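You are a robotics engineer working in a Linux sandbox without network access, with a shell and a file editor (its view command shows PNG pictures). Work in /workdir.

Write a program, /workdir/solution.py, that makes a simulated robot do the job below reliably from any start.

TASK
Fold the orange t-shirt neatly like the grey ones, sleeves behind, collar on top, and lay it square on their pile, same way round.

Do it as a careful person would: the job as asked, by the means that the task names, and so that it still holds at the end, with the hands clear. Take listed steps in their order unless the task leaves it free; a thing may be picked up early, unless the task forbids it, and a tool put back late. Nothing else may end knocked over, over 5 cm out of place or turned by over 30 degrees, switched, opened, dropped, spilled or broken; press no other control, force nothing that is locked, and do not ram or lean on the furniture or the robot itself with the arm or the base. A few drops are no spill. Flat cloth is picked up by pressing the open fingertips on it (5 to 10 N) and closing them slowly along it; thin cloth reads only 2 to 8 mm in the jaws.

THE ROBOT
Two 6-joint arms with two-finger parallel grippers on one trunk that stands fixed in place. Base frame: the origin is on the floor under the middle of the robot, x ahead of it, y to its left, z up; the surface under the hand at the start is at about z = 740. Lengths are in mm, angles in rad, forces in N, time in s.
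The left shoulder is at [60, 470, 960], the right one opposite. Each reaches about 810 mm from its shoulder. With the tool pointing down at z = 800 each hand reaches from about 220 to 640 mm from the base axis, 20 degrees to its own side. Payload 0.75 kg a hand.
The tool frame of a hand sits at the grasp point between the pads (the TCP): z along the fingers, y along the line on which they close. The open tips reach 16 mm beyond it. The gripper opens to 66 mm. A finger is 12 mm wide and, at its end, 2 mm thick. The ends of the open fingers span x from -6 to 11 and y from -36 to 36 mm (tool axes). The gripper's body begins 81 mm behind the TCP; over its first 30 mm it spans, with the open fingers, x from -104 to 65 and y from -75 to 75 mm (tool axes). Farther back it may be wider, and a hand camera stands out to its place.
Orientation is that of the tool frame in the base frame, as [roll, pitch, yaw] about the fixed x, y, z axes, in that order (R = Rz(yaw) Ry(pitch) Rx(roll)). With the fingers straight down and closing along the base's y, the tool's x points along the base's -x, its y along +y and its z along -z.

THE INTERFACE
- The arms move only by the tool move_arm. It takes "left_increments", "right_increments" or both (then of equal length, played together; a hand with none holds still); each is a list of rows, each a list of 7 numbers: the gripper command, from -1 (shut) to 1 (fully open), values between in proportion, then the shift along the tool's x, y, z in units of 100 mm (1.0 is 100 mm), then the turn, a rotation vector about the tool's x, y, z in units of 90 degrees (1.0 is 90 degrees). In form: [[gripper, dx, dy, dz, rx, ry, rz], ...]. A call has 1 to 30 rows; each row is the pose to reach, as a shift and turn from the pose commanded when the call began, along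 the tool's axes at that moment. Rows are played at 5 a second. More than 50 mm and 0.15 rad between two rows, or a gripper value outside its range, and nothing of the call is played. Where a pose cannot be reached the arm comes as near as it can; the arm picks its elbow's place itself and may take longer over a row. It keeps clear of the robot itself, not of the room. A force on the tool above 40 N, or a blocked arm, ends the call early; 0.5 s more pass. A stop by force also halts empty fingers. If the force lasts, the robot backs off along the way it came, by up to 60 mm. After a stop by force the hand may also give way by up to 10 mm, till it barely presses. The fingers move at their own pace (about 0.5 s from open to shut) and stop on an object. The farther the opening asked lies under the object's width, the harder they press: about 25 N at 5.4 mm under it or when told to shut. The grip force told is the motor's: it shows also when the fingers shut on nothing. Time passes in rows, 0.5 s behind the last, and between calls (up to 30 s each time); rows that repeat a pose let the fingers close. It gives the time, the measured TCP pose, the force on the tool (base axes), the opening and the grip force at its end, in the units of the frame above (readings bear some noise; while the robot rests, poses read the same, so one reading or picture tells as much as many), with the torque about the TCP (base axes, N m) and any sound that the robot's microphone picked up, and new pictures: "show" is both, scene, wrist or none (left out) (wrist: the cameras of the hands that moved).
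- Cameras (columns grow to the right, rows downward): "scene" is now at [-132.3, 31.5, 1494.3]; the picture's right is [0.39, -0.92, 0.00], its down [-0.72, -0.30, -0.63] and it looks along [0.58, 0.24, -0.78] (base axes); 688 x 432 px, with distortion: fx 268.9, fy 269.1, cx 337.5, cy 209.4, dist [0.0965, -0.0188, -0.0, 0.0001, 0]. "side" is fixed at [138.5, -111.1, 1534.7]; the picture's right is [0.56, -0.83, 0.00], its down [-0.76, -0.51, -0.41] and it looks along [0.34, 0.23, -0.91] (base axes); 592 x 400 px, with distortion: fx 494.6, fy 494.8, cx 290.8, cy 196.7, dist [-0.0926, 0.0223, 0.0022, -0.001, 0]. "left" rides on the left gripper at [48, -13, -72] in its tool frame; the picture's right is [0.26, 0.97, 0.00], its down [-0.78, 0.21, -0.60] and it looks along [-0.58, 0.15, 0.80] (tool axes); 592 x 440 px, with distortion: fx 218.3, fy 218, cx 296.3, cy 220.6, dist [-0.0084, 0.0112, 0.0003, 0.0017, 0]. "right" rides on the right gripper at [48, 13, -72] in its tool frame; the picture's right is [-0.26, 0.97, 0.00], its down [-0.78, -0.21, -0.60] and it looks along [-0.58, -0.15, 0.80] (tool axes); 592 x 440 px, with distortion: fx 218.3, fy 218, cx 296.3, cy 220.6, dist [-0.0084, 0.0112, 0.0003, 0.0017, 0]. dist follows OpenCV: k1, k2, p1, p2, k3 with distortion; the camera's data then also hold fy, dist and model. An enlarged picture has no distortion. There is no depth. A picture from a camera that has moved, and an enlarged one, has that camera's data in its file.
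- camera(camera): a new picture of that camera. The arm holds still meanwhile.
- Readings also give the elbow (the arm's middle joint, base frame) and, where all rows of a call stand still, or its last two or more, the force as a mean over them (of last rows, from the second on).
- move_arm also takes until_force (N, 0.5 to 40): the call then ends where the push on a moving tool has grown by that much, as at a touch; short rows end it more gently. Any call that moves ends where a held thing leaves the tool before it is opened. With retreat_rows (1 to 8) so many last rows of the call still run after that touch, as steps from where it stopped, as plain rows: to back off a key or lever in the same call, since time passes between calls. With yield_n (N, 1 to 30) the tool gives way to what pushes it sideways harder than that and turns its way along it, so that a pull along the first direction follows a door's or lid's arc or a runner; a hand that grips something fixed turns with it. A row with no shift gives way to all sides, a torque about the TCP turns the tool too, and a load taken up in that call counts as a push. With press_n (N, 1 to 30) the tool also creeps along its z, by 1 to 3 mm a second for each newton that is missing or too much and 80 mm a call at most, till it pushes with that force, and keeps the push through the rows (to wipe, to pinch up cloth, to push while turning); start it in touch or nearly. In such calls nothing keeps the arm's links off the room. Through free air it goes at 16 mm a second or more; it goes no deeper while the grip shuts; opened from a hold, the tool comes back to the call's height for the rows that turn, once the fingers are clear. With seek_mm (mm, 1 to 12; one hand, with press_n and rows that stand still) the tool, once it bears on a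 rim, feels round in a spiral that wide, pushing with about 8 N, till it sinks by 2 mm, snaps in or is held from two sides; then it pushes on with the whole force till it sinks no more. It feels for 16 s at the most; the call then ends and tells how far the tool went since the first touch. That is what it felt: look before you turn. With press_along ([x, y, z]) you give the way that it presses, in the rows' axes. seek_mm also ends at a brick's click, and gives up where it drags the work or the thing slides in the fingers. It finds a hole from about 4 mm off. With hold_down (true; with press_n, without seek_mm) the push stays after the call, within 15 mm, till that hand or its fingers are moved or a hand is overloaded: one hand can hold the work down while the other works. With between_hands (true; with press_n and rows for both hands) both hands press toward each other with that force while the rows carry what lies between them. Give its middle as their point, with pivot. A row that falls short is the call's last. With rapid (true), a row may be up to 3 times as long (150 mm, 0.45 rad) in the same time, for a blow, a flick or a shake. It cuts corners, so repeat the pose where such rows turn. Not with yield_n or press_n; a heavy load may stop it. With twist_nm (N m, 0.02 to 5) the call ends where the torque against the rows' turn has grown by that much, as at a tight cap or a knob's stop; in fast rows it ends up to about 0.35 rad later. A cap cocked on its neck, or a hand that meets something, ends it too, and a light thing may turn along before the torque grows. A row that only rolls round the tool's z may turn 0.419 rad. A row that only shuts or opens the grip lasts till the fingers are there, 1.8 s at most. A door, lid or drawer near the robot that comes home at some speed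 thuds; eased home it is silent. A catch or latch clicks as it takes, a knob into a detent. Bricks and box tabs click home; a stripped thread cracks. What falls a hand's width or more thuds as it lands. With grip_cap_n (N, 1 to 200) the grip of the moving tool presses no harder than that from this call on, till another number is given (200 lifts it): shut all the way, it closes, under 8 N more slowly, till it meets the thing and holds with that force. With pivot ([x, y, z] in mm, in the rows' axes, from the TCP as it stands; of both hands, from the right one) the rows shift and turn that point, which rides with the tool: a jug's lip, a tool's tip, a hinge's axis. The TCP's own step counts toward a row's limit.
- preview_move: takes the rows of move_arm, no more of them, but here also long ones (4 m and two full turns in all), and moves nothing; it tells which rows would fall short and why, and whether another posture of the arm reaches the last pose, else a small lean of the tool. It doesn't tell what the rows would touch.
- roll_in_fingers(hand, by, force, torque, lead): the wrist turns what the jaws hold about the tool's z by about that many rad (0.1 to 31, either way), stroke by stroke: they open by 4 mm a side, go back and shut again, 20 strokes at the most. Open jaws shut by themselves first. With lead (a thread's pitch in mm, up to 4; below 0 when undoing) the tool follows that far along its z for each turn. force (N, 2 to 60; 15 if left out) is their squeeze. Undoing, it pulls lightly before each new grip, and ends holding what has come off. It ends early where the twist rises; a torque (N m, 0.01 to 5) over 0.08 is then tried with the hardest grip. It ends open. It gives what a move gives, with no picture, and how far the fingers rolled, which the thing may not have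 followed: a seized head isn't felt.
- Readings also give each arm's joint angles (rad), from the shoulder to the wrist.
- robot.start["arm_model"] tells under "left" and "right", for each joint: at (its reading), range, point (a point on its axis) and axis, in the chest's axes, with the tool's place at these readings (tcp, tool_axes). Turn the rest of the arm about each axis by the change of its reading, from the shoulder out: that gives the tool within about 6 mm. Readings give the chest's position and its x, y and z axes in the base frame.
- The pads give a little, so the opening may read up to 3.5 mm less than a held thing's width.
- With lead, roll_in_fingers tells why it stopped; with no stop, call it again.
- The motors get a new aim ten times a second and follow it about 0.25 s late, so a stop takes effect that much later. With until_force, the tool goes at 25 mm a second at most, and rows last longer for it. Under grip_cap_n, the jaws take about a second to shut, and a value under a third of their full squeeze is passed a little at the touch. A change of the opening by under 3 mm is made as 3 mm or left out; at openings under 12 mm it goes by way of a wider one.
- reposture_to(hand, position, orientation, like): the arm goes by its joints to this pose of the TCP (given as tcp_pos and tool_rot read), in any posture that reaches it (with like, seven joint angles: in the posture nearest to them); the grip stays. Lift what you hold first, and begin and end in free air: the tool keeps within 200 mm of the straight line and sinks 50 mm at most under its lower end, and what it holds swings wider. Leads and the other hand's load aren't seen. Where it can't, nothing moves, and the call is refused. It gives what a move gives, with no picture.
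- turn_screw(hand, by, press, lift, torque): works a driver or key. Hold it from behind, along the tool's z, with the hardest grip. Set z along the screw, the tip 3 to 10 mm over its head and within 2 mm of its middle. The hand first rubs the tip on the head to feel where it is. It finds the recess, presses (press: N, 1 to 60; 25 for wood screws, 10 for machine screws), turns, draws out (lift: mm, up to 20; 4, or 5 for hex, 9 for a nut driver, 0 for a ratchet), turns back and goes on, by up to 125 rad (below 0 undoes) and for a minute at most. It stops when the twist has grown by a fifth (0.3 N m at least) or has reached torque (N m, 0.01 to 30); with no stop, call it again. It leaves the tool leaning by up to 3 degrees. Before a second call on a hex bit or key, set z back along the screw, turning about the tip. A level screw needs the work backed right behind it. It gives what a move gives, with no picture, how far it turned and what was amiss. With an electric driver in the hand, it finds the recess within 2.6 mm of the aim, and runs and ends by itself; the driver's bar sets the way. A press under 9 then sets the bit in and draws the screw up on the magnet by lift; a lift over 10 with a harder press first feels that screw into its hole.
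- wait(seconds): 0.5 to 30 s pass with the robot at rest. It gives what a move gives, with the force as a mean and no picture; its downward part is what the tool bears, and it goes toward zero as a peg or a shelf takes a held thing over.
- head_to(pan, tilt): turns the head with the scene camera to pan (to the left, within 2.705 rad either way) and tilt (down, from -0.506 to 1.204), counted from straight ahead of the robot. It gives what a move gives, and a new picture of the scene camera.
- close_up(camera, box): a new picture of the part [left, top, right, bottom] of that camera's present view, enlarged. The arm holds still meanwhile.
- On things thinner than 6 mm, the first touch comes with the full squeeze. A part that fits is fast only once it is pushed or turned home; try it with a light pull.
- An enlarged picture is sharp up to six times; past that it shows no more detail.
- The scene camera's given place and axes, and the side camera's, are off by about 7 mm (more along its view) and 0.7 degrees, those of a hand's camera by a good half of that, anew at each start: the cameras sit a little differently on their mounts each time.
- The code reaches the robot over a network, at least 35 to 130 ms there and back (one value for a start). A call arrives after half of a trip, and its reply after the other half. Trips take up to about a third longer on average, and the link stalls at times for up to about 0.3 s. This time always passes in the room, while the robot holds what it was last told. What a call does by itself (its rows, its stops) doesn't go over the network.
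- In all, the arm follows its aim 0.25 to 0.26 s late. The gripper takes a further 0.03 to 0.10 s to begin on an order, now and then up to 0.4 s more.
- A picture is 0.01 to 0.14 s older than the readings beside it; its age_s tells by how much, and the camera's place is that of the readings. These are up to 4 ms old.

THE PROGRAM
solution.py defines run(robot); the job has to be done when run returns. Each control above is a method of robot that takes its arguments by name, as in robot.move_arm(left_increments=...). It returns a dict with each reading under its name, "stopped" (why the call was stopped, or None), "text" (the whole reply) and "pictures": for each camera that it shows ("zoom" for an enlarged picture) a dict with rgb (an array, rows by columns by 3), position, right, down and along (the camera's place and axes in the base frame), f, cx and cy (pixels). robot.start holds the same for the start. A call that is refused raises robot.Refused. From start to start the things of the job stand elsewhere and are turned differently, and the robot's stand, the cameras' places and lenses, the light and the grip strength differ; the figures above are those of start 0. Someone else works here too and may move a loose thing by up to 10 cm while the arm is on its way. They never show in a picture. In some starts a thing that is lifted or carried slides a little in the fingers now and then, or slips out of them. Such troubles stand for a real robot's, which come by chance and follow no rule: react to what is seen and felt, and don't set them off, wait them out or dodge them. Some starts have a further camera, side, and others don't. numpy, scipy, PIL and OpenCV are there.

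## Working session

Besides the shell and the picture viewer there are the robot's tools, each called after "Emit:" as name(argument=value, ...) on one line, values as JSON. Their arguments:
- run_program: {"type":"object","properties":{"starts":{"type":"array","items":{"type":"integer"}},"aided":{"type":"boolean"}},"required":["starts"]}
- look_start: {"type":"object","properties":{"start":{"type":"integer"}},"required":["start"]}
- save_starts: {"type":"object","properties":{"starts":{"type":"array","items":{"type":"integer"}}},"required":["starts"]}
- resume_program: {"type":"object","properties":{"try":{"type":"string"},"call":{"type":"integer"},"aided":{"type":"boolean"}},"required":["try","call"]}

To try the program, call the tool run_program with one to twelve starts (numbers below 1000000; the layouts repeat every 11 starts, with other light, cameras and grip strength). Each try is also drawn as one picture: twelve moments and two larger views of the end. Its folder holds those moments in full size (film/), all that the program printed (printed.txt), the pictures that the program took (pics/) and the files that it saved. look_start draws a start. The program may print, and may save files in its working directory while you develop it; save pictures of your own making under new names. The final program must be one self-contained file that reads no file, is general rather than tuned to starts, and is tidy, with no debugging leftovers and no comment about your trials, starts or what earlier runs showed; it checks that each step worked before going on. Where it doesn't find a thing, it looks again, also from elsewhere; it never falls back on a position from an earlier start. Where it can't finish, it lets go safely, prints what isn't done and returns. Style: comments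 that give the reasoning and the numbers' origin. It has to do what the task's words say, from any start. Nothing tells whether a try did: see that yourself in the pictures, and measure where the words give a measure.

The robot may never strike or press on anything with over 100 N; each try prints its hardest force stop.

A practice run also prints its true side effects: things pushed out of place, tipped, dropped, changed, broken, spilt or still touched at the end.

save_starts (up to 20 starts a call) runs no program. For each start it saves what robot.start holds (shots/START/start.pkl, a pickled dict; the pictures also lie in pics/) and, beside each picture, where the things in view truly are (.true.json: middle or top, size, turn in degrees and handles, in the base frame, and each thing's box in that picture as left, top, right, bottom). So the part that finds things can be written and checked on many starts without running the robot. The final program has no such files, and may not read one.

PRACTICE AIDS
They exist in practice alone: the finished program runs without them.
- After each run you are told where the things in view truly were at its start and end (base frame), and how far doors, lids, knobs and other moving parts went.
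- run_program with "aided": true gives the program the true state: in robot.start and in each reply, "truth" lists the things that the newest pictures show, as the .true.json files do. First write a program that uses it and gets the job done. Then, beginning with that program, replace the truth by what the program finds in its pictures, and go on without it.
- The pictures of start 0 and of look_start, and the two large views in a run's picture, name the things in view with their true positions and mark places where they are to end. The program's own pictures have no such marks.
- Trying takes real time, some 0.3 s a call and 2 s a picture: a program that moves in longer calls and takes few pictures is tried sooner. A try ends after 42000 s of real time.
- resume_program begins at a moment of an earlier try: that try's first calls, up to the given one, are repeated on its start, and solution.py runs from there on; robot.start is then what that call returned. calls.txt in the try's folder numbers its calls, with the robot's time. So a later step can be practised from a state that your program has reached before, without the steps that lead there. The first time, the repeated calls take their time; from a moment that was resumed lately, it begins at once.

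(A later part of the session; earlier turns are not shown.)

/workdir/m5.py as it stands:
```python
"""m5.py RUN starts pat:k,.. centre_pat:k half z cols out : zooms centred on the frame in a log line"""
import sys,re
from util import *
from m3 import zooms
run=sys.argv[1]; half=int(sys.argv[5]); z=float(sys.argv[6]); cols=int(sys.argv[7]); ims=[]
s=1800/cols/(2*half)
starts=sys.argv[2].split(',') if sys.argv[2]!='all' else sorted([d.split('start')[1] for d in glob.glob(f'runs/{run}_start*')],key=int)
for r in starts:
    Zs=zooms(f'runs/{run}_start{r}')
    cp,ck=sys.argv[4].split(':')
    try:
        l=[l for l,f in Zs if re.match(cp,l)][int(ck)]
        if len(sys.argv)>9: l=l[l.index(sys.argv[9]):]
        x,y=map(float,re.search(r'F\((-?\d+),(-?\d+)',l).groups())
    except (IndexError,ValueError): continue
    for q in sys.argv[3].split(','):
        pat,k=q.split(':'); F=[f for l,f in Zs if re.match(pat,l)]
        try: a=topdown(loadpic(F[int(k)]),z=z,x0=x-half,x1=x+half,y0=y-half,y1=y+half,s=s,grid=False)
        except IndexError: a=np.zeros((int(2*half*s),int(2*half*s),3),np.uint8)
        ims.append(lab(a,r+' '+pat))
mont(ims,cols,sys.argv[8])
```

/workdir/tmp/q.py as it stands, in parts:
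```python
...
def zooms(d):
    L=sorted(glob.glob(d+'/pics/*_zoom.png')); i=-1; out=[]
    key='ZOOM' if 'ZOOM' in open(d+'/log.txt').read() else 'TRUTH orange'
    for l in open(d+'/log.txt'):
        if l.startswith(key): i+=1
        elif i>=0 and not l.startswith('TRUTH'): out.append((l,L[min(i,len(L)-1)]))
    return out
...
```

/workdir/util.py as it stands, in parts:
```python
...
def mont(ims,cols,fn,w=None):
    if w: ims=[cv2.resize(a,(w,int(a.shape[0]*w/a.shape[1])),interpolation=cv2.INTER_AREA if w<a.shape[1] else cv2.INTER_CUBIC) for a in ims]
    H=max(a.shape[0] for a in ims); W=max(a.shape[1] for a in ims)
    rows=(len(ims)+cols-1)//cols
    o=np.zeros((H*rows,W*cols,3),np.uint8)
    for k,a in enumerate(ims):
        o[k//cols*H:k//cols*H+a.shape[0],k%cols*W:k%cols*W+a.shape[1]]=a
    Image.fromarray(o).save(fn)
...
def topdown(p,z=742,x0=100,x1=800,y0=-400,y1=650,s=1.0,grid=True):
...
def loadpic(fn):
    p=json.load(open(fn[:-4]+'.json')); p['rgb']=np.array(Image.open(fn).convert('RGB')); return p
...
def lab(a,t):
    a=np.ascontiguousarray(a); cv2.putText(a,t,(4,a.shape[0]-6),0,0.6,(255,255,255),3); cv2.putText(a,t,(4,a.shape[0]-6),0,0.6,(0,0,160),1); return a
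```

Emit:
run_program(starts=[122,123,124,125,126,127,128,129,130,131,132,133], aided=true)

```text
start 122: the program ran to its end; ended at 43 s after 27 calls; force stops 0; side effects: none; picture: runs/014_start122/film.png
truly, at the start (base frame, mm): orange t-shirt middle [436.0, 63.0, 742.0], its own corners (two of the hem, then the upper outer ends) [[223.0, -126.0, 742.0], [189.0, 205.0, 742.0], [525.0, 325.0, 743.0], [576.0, -177.0, 743.0]], the middle of its top edge [638.0, 83.0, 742.0], 100% lying open; folded grey t-shirt middle [364.0, 461.0, 771.0], turned -87.0 degrees; folded grey t-shirt middle [375.0, 467.0, 750.0], turned -90.0 degrees
truly, at the end (base frame, mm): orange t-shirt middle [536.0, -9.0, 743.0], its own corners (two of the hem, then the upper outer ends) [[299.0, -159.0, 742.0], [321.0, 173.0, 742.0], [657.0, 225.0, 743.0], [641.0, -265.0, 742.0]], the middle of its top edge [730.0, -14.0, 742.0], 100% lying open; folded grey t-shirt middle [364.0, 461.0, 771.0], turned -87.0 degrees; folded grey t-shirt middle [375.0, 467.0, 750.0], turned -90.0 degrees
Not done: could not slide the shirt within reach

start 123: the program ran to its end; ended at 175 s after 118 calls; force stops 1, the hardest at 40 N; side effects: none; picture: runs/014_start123/film.png
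truly, at the start (base frame, mm): orange t-shirt middle [445.0, -39.0, 742.0], its own corners (two of the hem, then the upper outer ends) [[223.0, -219.0, 742.0], [205.0, 114.0, 742.0], [546.0, 219.0, 743.0], [574.0, -285.0, 743.0]], the middle of its top edge [648.0, -28.0, 742.0], 100% lying open; folded grey t-shirt middle [362.0, 358.0, 771.0], turned -88.0 degrees; folded grey t-shirt middle [373.0, 363.0, 750.0], turned -90.0 degrees
truly, at the end (base frame, mm): orange t-shirt middle [641.0, 372.0, 752.0], its own corners (two of the hem, then the upper outer ends) [[736.0, 415.0, 749.0], [737.0, 356.0, 751.0], [663.0, 415.0, 756.0], [665.0, 348.0, 748.0]], the middle of its top edge [739.0, 381.0, 753.0], 27% lying open; folded grey t-shirt middle [362.0, 358.0, 771.0], turned -88.0 degrees; folded grey t-shirt middle [373.0, 363.0, 750.0], turned -90.0 degrees
Not done: stopped in row 3 (left hand): the force on the tool passed its limit at 40 N (the readings are from after the stop); the commanded pose is now the measured one

start 124: the program ran to its end; ended at 187 s after 125 calls; force stops 0; side effects: none; picture: runs/014_start124/film.png
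truly, at the start (base frame, mm): orange t-shirt middle [428.0, 32.0, 742.0], its own corners (two of the hem, then the upper outer ends) [[190.0, -125.0, 742.0], [204.0, 208.0, 742.0], [554.0, 279.0, 743.0], [532.0, -225.0, 743.0]], the middle of its top edge [631.0, 23.0, 742.0], 100% lying open; folded grey t-shirt middle [332.0, 424.0, 771.0], turned -89.0 degrees; folded grey t-shirt middle [342.0, 427.0, 750.0], turned -92.0 degrees
truly, at the end (base frame, mm): orange t-shirt middle [336.0, 426.0, 795.0], its own corners (two of the hem, then the upper outer ends) [[434.0, 429.0, 795.0], [434.0, 403.0, 790.0], [366.0, 415.0, 786.0], [354.0, 489.0, 790.0]], the middle of its top edge [434.0, 432.0, 800.0], 25% lying open; folded grey t-shirt middle [332.0, 424.0, 771.0], turned -89.0 degrees; folded grey t-shirt middle [342.0, 427.0, 750.0], turned -92.0 degrees

start 125: the program ran to its end; ended at 40 s after 27 calls; force stops 0; side effects: none; picture: runs/014_start125/film.png
truly, at the start (base frame, mm): orange t-shirt middle [418.0, 38.0, 742.0], its own corners (two of the hem, then the upper outer ends) [[190.0, -133.0, 742.0], [183.0, 200.0, 742.0], [528.0, 293.0, 743.0], [538.0, -212.0, 743.0]], the middle of its top edge [621.0, 42.0, 742.0], 100% lying open; folded grey t-shirt middle [373.0, 429.0, 771.0], turned -87.0 degrees; folded grey t-shirt middle [384.0, 435.0, 750.0], turned -90.0 degrees
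truly, at the end (base frame, mm): orange t-shirt middle [526.0, -13.0, 742.0], its own corners (two of the hem, then the upper outer ends) [[291.0, -171.0, 742.0], [302.0, 162.0, 742.0], [651.0, 232.0, 742.0], [632.0, -268.0, 742.0]], the middle of its top edge [725.0, -20.0, 742.0], 100% lying open; folded grey t-shirt middle [373.0, 429.0, 771.0], turned -87.0 degrees; folded grey t-shirt middle [384.0, 435.0, 750.0], turned -90.0 degrees
Not done: could not slide the shirt within reach

start 126: the program ran to its end; ended at 188 s after 135 calls; force stops 0; side effects: none; picture: runs/014_start126/film.png
truly, at the start (base frame, mm): orange t-shirt middle [428.0, 31.0, 742.0], its own corners (two of the hem, then the upper outer ends) [[187.0, -121.0, 742.0], [208.0, 211.0, 742.0], [558.0, 275.0, 743.0], [527.0, -228.0, 743.0]], the middle of its top edge [631.0, 18.0, 742.0], 100% lying open; folded grey t-shirt middle [336.0, 409.0, 771.0], turned -91.0 degrees; folded grey t-shirt middle [346.0, 410.0, 750.0], turned -94.0 degrees
truly, at the end (base frame, mm): orange t-shirt middle [334.0, 412.0, 795.0], its own corners (two of the hem, then the upper outer ends) [[447.0, 442.0, 790.0], [435.0, 388.0, 799.0], [330.0, 440.0, 797.0], [343.0, 422.0, 787.0]], the middle of its top edge [418.0, 396.0, 787.0], 28% lying open; folded grey t-shirt middle [336.0, 409.0, 771.0], turned -91.0 degrees; folded grey t-shirt middle [346.0, 410.0, 750.0], turned -94.0 degrees

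start 127: the program ran to its end; ended at 42 s after 27 calls; force stops 0; side effects: none; picture: runs/014_start127/film.png
truly, at the start (base frame, mm): orange t-shirt middle [444.0, 75.0, 742.0], its own corners (two of the hem, then the upper outer ends) [[204.0, -80.0, 742.0], [221.0, 253.0, 742.0], [572.0, 321.0, 743.0], [546.0, -183.0, 743.0]], the middle of its top edge [647.0, 64.0, 742.0], 100% lying open; folded grey t-shirt middle [385.0, 475.0, 771.0], turned -89.0 degrees; folded grey t-shirt middle [395.0, 479.0, 750.0], turned -91.0 degrees
truly, at the end (base frame, mm): orange t-shirt middle [540.0, 0.0, 743.0], its own corners (two of the hem, then the upper outer ends) [[302.0, -152.0, 742.0], [324.0, 181.0, 742.0], [668.0, 237.0, 742.0], [644.0, -257.0, 742.0]], the middle of its top edge [733.0, -6.0, 742.0], 100% lying open; folded grey t-shirt middle [385.0, 475.0, 771.0], turned -89.0 degrees; folded grey t-shirt middle [395.0, 479.0, 750.0], turned -91.0 degrees
Not done: could not slide the shirt within reach

start 128: the program ran to its end; ended at 219 s after 152 calls; force stops 0; side effects: none; picture: runs/014_start128/film.png
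truly, at the start (base frame, mm): orange t-shirt middle [418.0, -24.0, 742.0], its own corners (two of the hem, then the upper outer ends) [[184.0, -187.0, 742.0], [189.0, 146.0, 742.0], [537.0, 226.0, 743.0], [529.0, -278.0, 743.0]], the middle of its top edge [621.0, -27.0, 742.0], 100% lying open; folded grey t-shirt middle [342.0, 379.0, 771.0], turned -87.0 degrees; folded grey t-shirt middle [353.0, 384.0, 750.0], turned -90.0 degrees
truly, at the end (base frame, mm): orange t-shirt middle [347.0, 416.0, 790.0], its own corners (two of the hem, then the upper outer ends) [[437.0, 496.0, 768.0], [494.0, 411.0, 786.0], [335.0, 447.0, 792.0], [321.0, 423.0, 787.0]], the middle of its top edge [424.0, 465.0, 790.0], 27% lying open; folded grey t-shirt middle [342.0, 379.0, 771.0], turned -87.0 degrees; folded grey t-shirt middle [353.0, 384.0, 750.0], turned -90.0 degrees

start 129: the program ran to its end; ended at 202 s after 146 calls; force stops 0; side effects: none; picture: runs/014_start129/film.png
truly, at the start (base frame, mm): orange t-shirt middle [455.0, -37.0, 742.0], its own corners (two of the hem, then the upper outer ends) [[222.0, -202.0, 742.0], [225.0, 131.0, 742.0], [572.0, 214.0, 743.0], [568.0, -290.0, 743.0]], the middle of its top edge [658.0, -38.0, 742.0], 100% lying open; folded grey t-shirt middle [345.0, 372.0, 771.0], turned -86.0 degrees; folded grey t-shirt middle [357.0, 378.0, 750.0], turned -89.0 degrees
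truly, at the end (base frame, mm): orange t-shirt middle [341.0, 357.0, 795.0], its own corners (two of the hem, then the upper outer ends) [[455.0, 367.0, 795.0], [457.0, 319.0, 794.0], [359.0, 378.0, 804.0], [324.0, 369.0, 794.0]], the middle of its top edge [425.0, 348.0, 792.0], 26% lying open; folded grey t-shirt middle [345.0, 372.0, 771.0], turned -86.0 degrees; folded grey t-shirt middle [357.0, 378.0, 750.0], turned -89.0 degrees

start 130: the program ran to its end; ended at 42 s after 27 calls; force stops 0; side effects: none; picture: runs/014_start130/film.png
truly, at the start (base frame, mm): orange t-shirt middle [486.0, 80.0, 742.0], its own corners (two of the hem, then the upper outer ends) [[262.0, -96.0, 742.0], [248.0, 236.0, 742.0], [590.0, 337.0, 743.0], [612.0, -167.0, 743.0]], the middle of its top edge [689.0, 89.0, 742.0], 100% lying open; folded grey t-shirt middle [361.0, 460.0, 771.0], turned -86.0 degrees; folded grey t-shirt middle [374.0, 466.0, 750.0], turned -89.0 degrees
truly, at the end (base frame, mm): orange t-shirt middle [518.0, -5.0, 744.0], its own corners (two of the hem, then the upper outer ends) [[270.0, -122.0, 742.0], [337.0, 204.0, 742.0], [629.0, 208.0, 743.0], [600.0, -264.0, 741.0]], the middle of its top edge [703.0, -23.0, 742.0], 95% lying open; folded grey t-shirt middle [361.0, 460.0, 771.0], turned -86.0 degrees; folded grey t-shirt middle [374.0, 466.0, 750.0], turned -89.0 degrees
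Not done: could not slide the shirt within reach

start 131: the program ran to its end; ended at 187 s after 123 calls; force stops 0; side effects: none; picture: runs/014_start131/film.png
truly, at the start (base frame, mm): orange t-shirt middle [440.0, -12.0, 742.0], its own corners (two of the hem, then the upper outer ends) [[206.0, -174.0, 742.0], [212.0, 159.0, 742.0], [560.0, 238.0, 743.0], [550.0, -266.0, 743.0]], the middle of its top edge [643.0, -16.0, 742.0], 100% lying open; folded grey t-shirt middle [335.0, 375.0, 771.0], turned -89.0 degrees; folded grey t-shirt middle [345.0, 379.0, 750.0], turned -91.0 degrees
truly, at the end (base frame, mm): orange t-shirt middle [335.0, 373.0, 795.0], its own corners (two of the hem, then the upper outer ends) [[437.0, 365.0, 793.0], [446.0, 309.0, 792.0], [341.0, 414.0, 801.0], [365.0, 381.0, 790.0]], the middle of its top edge [426.0, 380.0, 802.0], 28% lying open; folded grey t-shirt middle [335.0, 375.0, 771.0], turned -89.0 degrees; folded grey t-shirt middle [345.0, 379.0, 750.0], turned -91.0 degrees

start 132: the program ran to its end; ended at 206 s after 137 calls; force stops 0; side effects: none; picture: runs/014_start132/film.png
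truly, at the start (base frame, mm): orange t-shirt middle [443.0, 36.0, 742.0], its own corners (two of the hem, then the upper outer ends) [[205.0, -121.0, 742.0], [218.0, 211.0, 742.0], [568.0, 283.0, 743.0], [548.0, -221.0, 743.0]], the middle of its top edge [646.0, 28.0, 742.0], 100% lying open; folded grey t-shirt middle [369.0, 414.0, 771.0], turned -87.0 degrees; folded grey t-shirt middle [380.0, 419.0, 750.0], turned -90.0 degrees
truly, at the end (base frame, mm): orange t-shirt middle [353.0, 413.0, 796.0], its own corners (two of the hem, then the upper outer ends) [[454.0, 426.0, 800.0], [452.0, 437.0, 790.0], [352.0, 433.0, 796.0], [344.0, 464.0, 791.0]], the middle of its top edge [434.0, 428.0, 811.0], 26% lying open; folded grey t-shirt middle [369.0, 414.0, 771.0], turned -87.0 degrees; folded grey t-shirt middle [380.0, 419.0, 750.0], turned -90.0 degrees

start 133: the program ran to its end; ended at 44 s after 27 calls; force stops 0; side effects: none; picture: runs/014_start133/film.png
truly, at the start (base frame, mm): orange t-shirt middle [436.0, 63.0, 742.0], its own corners (two of the hem, then the upper outer ends) [[223.0, -126.0, 742.0], [189.0, 205.0, 742.0], [525.0, 325.0, 743.0], [576.0, -177.0, 743.0]], the middle of its top edge [638.0, 83.0, 742.0], 100% lying open; folded grey t-shirt middle [364.0, 462.0, 771.0], turned -87.0 degrees; folded grey t-shirt middle [375.0, 467.0, 750.0], turned -90.0 degrees
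truly, at the end (base frame, mm): orange t-shirt middle [521.0, -1.0, 742.0], its own corners (two of the hem, then the upper outer ends) [[287.0, -160.0, 742.0], [298.0, 173.0, 742.0], [647.0, 243.0, 742.0], [629.0, -256.0, 742.0]], the middle of its top edge [719.0, -8.0, 742.0], 100% lying open; folded grey t-shirt middle [364.0, 462.0, 771.0], turned -87.0 degrees; folded grey t-shirt middle [375.0, 467.0, 750.0], turned -90.0 degrees
Not done: could not slide the shirt within reach
```

```bash
cd /workdir; for s in 122 125 127 130 133; do echo == $s; grep -E "^shirt|^slide|^trim|^CUT|^press" runs/014_start$s/log.txt | cut -c1-120; done; python3 m5.py 014 123,124,126,128,129,131,132 strip:0,strip:1 strip:0 290 750 5 tmp/o.png; python3 m5.py 014 123,124,126,128,129,131,132 packet:1,shifted:-1,placed:0 packet:1 170 760 6 tmp/o2.png;  cat m3.py
```

```text
== 122
shirt F(202,45,5.9) 0.9937211785411715 0.8471698113207548
shirt F(202,45,5.9) 0.8471698113207548
press    t=10.3 l p=[550.3 207.3 746.3] e=[ 0.2 -2.5  6. ] tilt=33 F=[-5.3  2.3  7.3] w=49.8 ff=0.0
press    t=10.3 r p=[576.5 -40.8 749.9] e=[ 0.5  4.8 11.3] tilt=31 F=[-7.6 -5.9  7.3] w=48.3 ff=0.0
slide    t=13.6 l p=[664.4 115.6 746.2] e=[3.4 2.7 6. ] tilt=33 F=[-10.8   6.8   5. ] w=49.8 ff=0.1
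slide    t=13.6 r p=[ 656. -129.  750.] e=[-4.9 15.4 11.4] tilt=31 F=[-11.2  -4.    7.5] w=49.8 ff=0.2
shirt F(300,18,-4.2) 0.9565491183879093
press    t=24.8 l p=[672.3 119.7 746.6] e=[0.9 1.1 3.4] tilt=37 F=[-9.2  5.5  5.4] w=48.9 ff=0.0
press    t=24.8 r p=[ 654.3 -131.2  749.4] e=[ 1.6  5.2 10.3] tilt=30 F=[-9.9 -5.8  7.1] w=47.4 ff=0.1
slide    t=26.2 l p=[660.4 118.7 746.6] e=[8.4 4.8 3.5] tilt=38 F=[10.3 -4.3  4. ] w=49.2 ff=0.3
slide    t=26.2 r p=[ 657.6 -132.2  749.6] e=[-2.1 12.2 10.5] tilt=30 F=[-12.3  -4.6   7. ] w=49.8 ff=0.3
shirt F(303,14,-3.8) 0.8236032642812304
press    t=36.5 l p=[674.5 115.9 747.1] e=[ 0.1 -2.1  4.1] tilt=38 F=[-6.2  3.1  4.2] w=48.9 ff=0.1
press    t=36.5 r p=[ 657.9 -134.9  749.8] e=[0.3 2.6 9. ] tilt=30 F=[-9.6 -5.5  7.4] w=51.6 ff=0.1
slide    t=38.0 l p=[660.4 118.4 746.8] e=[7.9 2.9 3.8] tilt=38 F=[10.4 -6.   3.4] w=49.2 ff=0.2
slide    t=38.0 r p=[ 659.  -133.3  749.8] e=[1.9 8.9 9. ] tilt=31 F=[-0.3  0.1  6.1] w=48.6 ff=0.0
shirt F(305,13,-3.6) 0.7389937106918238
== 125
shirt F(190,42,1.2) 1.0063343938279525 0.7937017994858612
shirt F(190,42,1.2) 0.7935691318327974
press    t=9.5 l p=[551.6 174.1 748.4] e=[ 0.9 -2.5  6.9] tilt=33 F=[-5.2  2.8  6.6] w=50.0 ff=0.0
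press    t=9.5 r p=[555.7 -78.  745.6] e=[ 0.1 -0.   6.4] tilt=30 F=[-6.2 -5.3  4.8] w=50.0 ff=0.1
slide    t=12.2 l p=[663.8 110.2 748.6] e=[ 2.  -2.6  7.1] tilt=33 F=[-10.4   6.9   5. ] w=50.0 ff=0.0
slide    t=12.2 r p=[ 658.8 -130.   746.4] e=[-2.5 11.8  7.2] tilt=31 F=[-10.9  -5.    4.8] w=50.0 ff=0.3
shirt F(297,4,-1.7) 0.9857936998147004
press    t=22.6 l p=[665.5 118.4 748.7] e=[ 2.8 -4.4  8.7] tilt=35 F=[-0.2  0.1  4.8] w=50.5 ff=0.0
press    t=22.6 r p=[ 655.4 -133.1  745.4] e=[-0.   2.8  7. ] tilt=30 F=[-5.8 -3.2  4.2] w=50.4 ff=0.1
slide    t=24.0 l p=[661.  117.7 748.5] e=[9.4 2.6 8.5] tilt=35 F=[11.7 -5.5  5.5] w=49.8 ff=0.3
slide    t=24.0 r p=[ 656.3 -132.7  745.1] e=[-0.3 13.2  6.7] tilt=31 F=[9.1 6.  4.6] w=50.5 ff=0.5
shirt F(297,4,-2.0) 1.0
press    t=34.5 l p=[666.  116.9 748.5] e=[ 2.6 -3.7  9.9] tilt=36 F=[-8.9  4.6  8. ] w=49.6 ff=0.1
press    t=34.5 r p=[ 655.8 -136.4  745.3] e=[2.6 0.7 8.3] tilt=29 F=[-7.6 -4.8  5.9] w=49.0 ff=0.1
slide    t=35.5 l p=[662.5 116.7 748.7] e=[10.8  1.  10. ] tilt=37 F=[ 9.9 -6.3  6.9] w=49.8 ff=0.0
slide    t=35.5 r p=[ 656.9 -135.   745.7] e=[0.4 8.4 8.6] tilt=30 F=[-9.9 -5.   5.9] w=49.0 ff=0.2
shirt F(297,4,-2.1) 1.0
== 127
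shirt F(203,80,-2.4) 0.9881259590666275 0.9023024268823896
shirt F(203,80,-2.4) 0.9028642590286425
press    t=9.6 l p=[573.3 190.8 748.7] e=[ 2.  -1.7  8. ] tilt=34 F=[-5.5  2.8  8.1] w=49.9 ff=0.0
press    t=9.6 r p=[560.1 -60.7 746.5] e=[-0.7  3.   6.7] tilt=30 F=[-6.3 -4.7  5.7] w=49.9 ff=0.1
slide    t=12.4 l p=[665.6 115.2 748.7] e=[4.8 2.7 8. ] tilt=34 F=[-9.2  6.   5.8] w=49.9 ff=0.1
slide    t=12.4 r p=[ 658.4 -134.4  746.5] e=[-2.5  9.4  6.7] tilt=31 F=[-10.8  -3.6   4.3] w=49.9 ff=0.0
shirt F(302,8,-2.5) 0.9937694704049844
press    t=23.1 l p=[673.1 118.5 749.3] e=[ 2.8 -0.1  7.4] tilt=36 F=[-8.8  5.2  6.7] w=50.8 ff=0.1
press    t=23.1 r p=[ 658.7 -132.8  746.5] e=[0.7 5.3 8.3] tilt=30 F=[-6.8 -3.8  5.9] w=50.2 ff=0.0
slide    t=24.6 l p=[662.8 119.9 749. ] e=[10.7  6.1  7. ] tilt=37 F=[ 6.  -2.3  4.4] w=50.2 ff=0.0
slide    t=24.6 r p=[ 655.2 -135.2  746.5] e=[ 1.7 10.6  8.3] tilt=31 F=[9.2 5.2 6. ] w=50.2 ff=0.0
shirt F(302,9,-3.4) 0.759375
press    t=35.6 l p=[674.1 113.2 749.8] e=[ 2.3 -1.4  7.6] tilt=38 F=[-8.6  4.6  6.5] w=50.2 ff=0.1
press    t=35.6 r p=[ 656.7 -136.7  746.9] e=[0.1 5.2 7.7] tilt=29 F=[-5.5 -3.1  5.2] w=49.0 ff=0.1
slide    t=36.8 l p=[661.1 119.2 749.2] e=[9.2 3.1 7.1] tilt=39 F=[ 8.3 -4.2  4. ] w=50.2 ff=0.1
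slide    t=36.8 r p=[ 658.2 -135.2  746.7] e=[1.2 5.7 7.4] tilt=30 F=[-5.1 -1.8  6.1] w=49.0 ff=0.0
shirt F(303,8,-3.0) 0.7540473225404732
== 130
shirt F(269,74,3.7) 1.0244742546416363 1.0
shirt F(269,74,3.7) 1.0
press    t=10.6 l p=[624.5 225.5 746.9] e=[2.2 1.5 5.7] tilt=33 F=[-6.1  2.9  6.6] w=48.8 ff=0.1
press    t=10.6 r p=[639.5 -27.8 746.9] e=[0.3 2.  4.9] tilt=45 F=[-10.2  -8.    4.3] w=48.2 ff=0.0
slide    t=13.7 l p=[663.8 115.3 746.6] e=[6.1 5.  5.4] tilt=33 F=[-8.7  6.7  5.1] w=48.8 ff=0.0
slide    t=13.7 r p=[ 654.2 -128.4  746.6] e=[-3.4 15.8  4.5] tilt=46 F=[4.4 3.8 2.6] w=49.8 ff=0.4
shirt F(310,53,-8.5) 0.7359108781127129
press    t=24.1 l p=[689.7 124.7 747.7] e=[ 1.3 -0.1  3.4] tilt=41 F=[-6.6  3.1  4.7] w=49.8 ff=0.0
press    t=24.1 r p=[ 649.6 -125.1  745.7] e=[-1.5  2.9  5.4] tilt=29 F=[-10.1  -5.6   4.8] w=49.5 ff=0.0
slide    t=25.4 l p=[662.5 121.4 746. ] e=[10.3  7.2  1.7] tilt=41 F=[ 9.5 -4.1  2.2] w=49.8 ff=0.1
slide    t=25.4 r p=[ 655.4 -132.1  746.6] e=[-4.  12.8  6.3] tilt=30 F=[-6.4 -1.6  4.8] w=49.8 ff=0.1
shirt F(314,47,-8.6) 0.7019423978566645
press    t=35.8 l p=[693.6 118.9 747.9] e=[1.5 0.5 4.1] tilt=43 F=[-6.5  4.1  5.2] w=50.2 ff=0.0
press    t=35.8 r p=[ 653.6 -132.1  745.6] e=[0.2 1.3 5.6] tilt=29 F=[-10.5  -5.9   5.6] w=49.2 ff=0.1
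slide    t=37.2 l p=[661.5 121.2 745.7] e=[9.2 6.3 2. ] tilt=43 F=[ 8.4 -4.6  3.1] w=49.8 ff=0.1
slide    t=37.2 r p=[ 655.6 -133.1  746.2] e=[-3.2 11.   6.2] tilt=30 F=[-10.6  -4.9   5.1] w=49.2 ff=0.2
shirt F(316,48,-9.9) 0.648
== 133
shirt F(217,39,5.4) 1.016481680212523 0.8601003764115432
shirt F(217,39,5.4) 0.8606403013182674
press    t=10.8 l p=[567.  199.9 746.2] e=[0.3 0.1 6.1] tilt=33 F=[-5.4  2.5  5.8] w=50.6 ff=0.0
press    t=10.8 r p=[592.2 -50.  750.1] e=[ 1.1  4.7 10.8] tilt=31 F=[-7.1 -5.3  6.6] w=48.0 ff=0.0
slide    t=13.7 l p=[664.3 114.9 746.1] e=[3.7 3.1 5.9] tilt=34 F=[-11.3   7.1   5.3] w=50.6 ff=0.0
slide    t=13.7 r p=[ 657.8 -131.4  749.9] e=[-3.  13.1 10.6] tilt=31 F=[-11.2  -4.2   7.6] w=48.4 ff=0.5
shirt F(299,8,-2.8) 1.0
press    t=24.9 l p=[668.9 116.6 746.5] e=[ 1.6 -0.7  4.7] tilt=36 F=[-8.5  4.7  5.5] w=48.4 ff=0.2
press    t=24.9 r p=[ 655.9 -136.   749.3] e=[0.8 1.8 9.8] tilt=29 F=[-9.7 -5.4  7. ] w=49.1 ff=0.0
slide    t=25.9 l p=[660.4 117.4 746.2] e=[8.6 2.4 4.4] tilt=37 F=[11.1 -5.4  3.8] w=48.4 ff=0.4
slide    t=25.9 r p=[ 657.8 -134.7  749.8] e=[-1.2  7.  10.2] tilt=30 F=[-10.3  -6.6   7.1] w=49.1 ff=0.1
shirt F(300,6,-2.5) 0.9944478716841456
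press    t=37.5 l p=[668.6 115.8 746.5] e=[ 0.  -3.1  4.5] tilt=36 F=[-9.   5.1  5.5] w=50.6 ff=0.1
press    t=37.5 r p=[ 658.5 -134.2  749.6] e=[2.  3.1 9.9] tilt=31 F=[-8.8 -5.4  7.1] w=47.5 ff=0.0
slide    t=38.6 l p=[660.  117.9 746.4] e=[7.4 2.3 4.4] tilt=37 F=[11.3 -6.5  3.6] w=50.6 ff=0.5
slide    t=38.6 r p=[ 659.9 -134.6  749.4] e=[3.9 7.7 9.8] tilt=31 F=[10.5  6.6  6. ] w=50.4 ff=0.0
shirt F(300,6,-2.5) 0.990117356392835
"""zoom that precedes a log line, for all starts: m3.py RUN pattern k box z cols"""
import sys,re
from util import *
def zooms(d):
    L=sorted(glob.glob(d+'/pics/*_zoom.png')); i=-1; out=[]
    for l in open(d+'/log.txt'):
        if l.startswith('ZOOM'): i+=1
        elif i>=0 and not l.startswith('TRUTH'): out.append((l,L[min(i,len(L)-1)]))
    return out
if __name__=='__main__':
    run,pat,k=sys.argv[1],sys.argv[2],int(sys.argv[3]); box=[int(a) for a in sys.argv[4].split(',')]; z=float(sys.argv[5]); cols=int(sys.argv[6])
    ims=[]
    for d in sorted(glob.glob(f'runs/{run}_start*'),key=lambda d:int(d.split('start')[1])):
        F=[f for l,f in zooms(d) if re.match(pat,l)]
        try: p=loadpic(F[k])
        except IndexError: continue
        s=1560/cols/(box[3]-box[2])
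        ims.append(lab(topdown(p,z=z,x0=box[0],x1=box[1],y0=box[2],y1=box[3],s=s,grid=False),d.split('start')[1]))
    mont(ims,cols,sys.argv[7] if len(sys.argv)>7 else 'tmp/a.png')
```

```bash
cd /workdir; cat > m6.py <<'E'
"""m6.py RUN starts|all pat:k:z,.. half cols out : zooms centred on the true centre of the orange shirt"""
import sys,re
from util import *
def zooms(d):
    L=sorted(glob.glob(d+'/pics/*_zoom.png')); i=-1; out=[]; c=None
    for l in open(d+'/log.txt'):
        if l.startswith('ZOOM'): i+=1
        elif l.startswith('TRUTH orange'): c=eval(l[l.index('{'):])['centre']
        elif i>=0 and not l.startswith('TRUTH'): out.append((l,L[min(i,len(L)-1)],c))
    return out
if __name__=='__main__':
    run=sys.argv[1]; h=[int(a) for a in sys.argv[4].split(',')]; hx,hy=h[0],h[-1]; cols=int(sys.argv[5]); ims=[]; s=1800/cols/(2*hy)
    starts=sys.argv[2].split(',') if sys.argv[2]!='all' else sorted([d.split('start')[1] for d in glob.glob(f'runs/{run}_start*')],key=int)
    for r in starts:
        Zs=zooms(f'runs/{run}_start{r}')
        for q in sys.argv[3].split(','):
            pat,k,z=q.split(':'); F=[(f,c) for l,f,c in Zs if re.match(pat,l)]
            try:
                f,c=F[int(k)]; x,y=c[0]+10,c[1]
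                a=topdown(loadpic(f),z=float(z),x0=x-hx,x1=x+hx,y0=y-hy,y1=y+hy,s=s,grid=False)
            except IndexError: a=np.zeros((int(2*hx*s),int(2*hy*s),3),np.uint8)
            ims.append(lab(a,r+' '+pat))
    mont(ims,cols,sys.argv[6])
E
python3 m6.py 014 123,124,126,128,129,131,132 strip:0:750,strip:-1:750 270,170 7 tmp/o.png; python3 m6.py 014 123,124,126,128,129,131,132 packet:-1:760,shifted:-1:760,placed:0:795 160 6 tmp/o2.png
```

```text
(no output)
```

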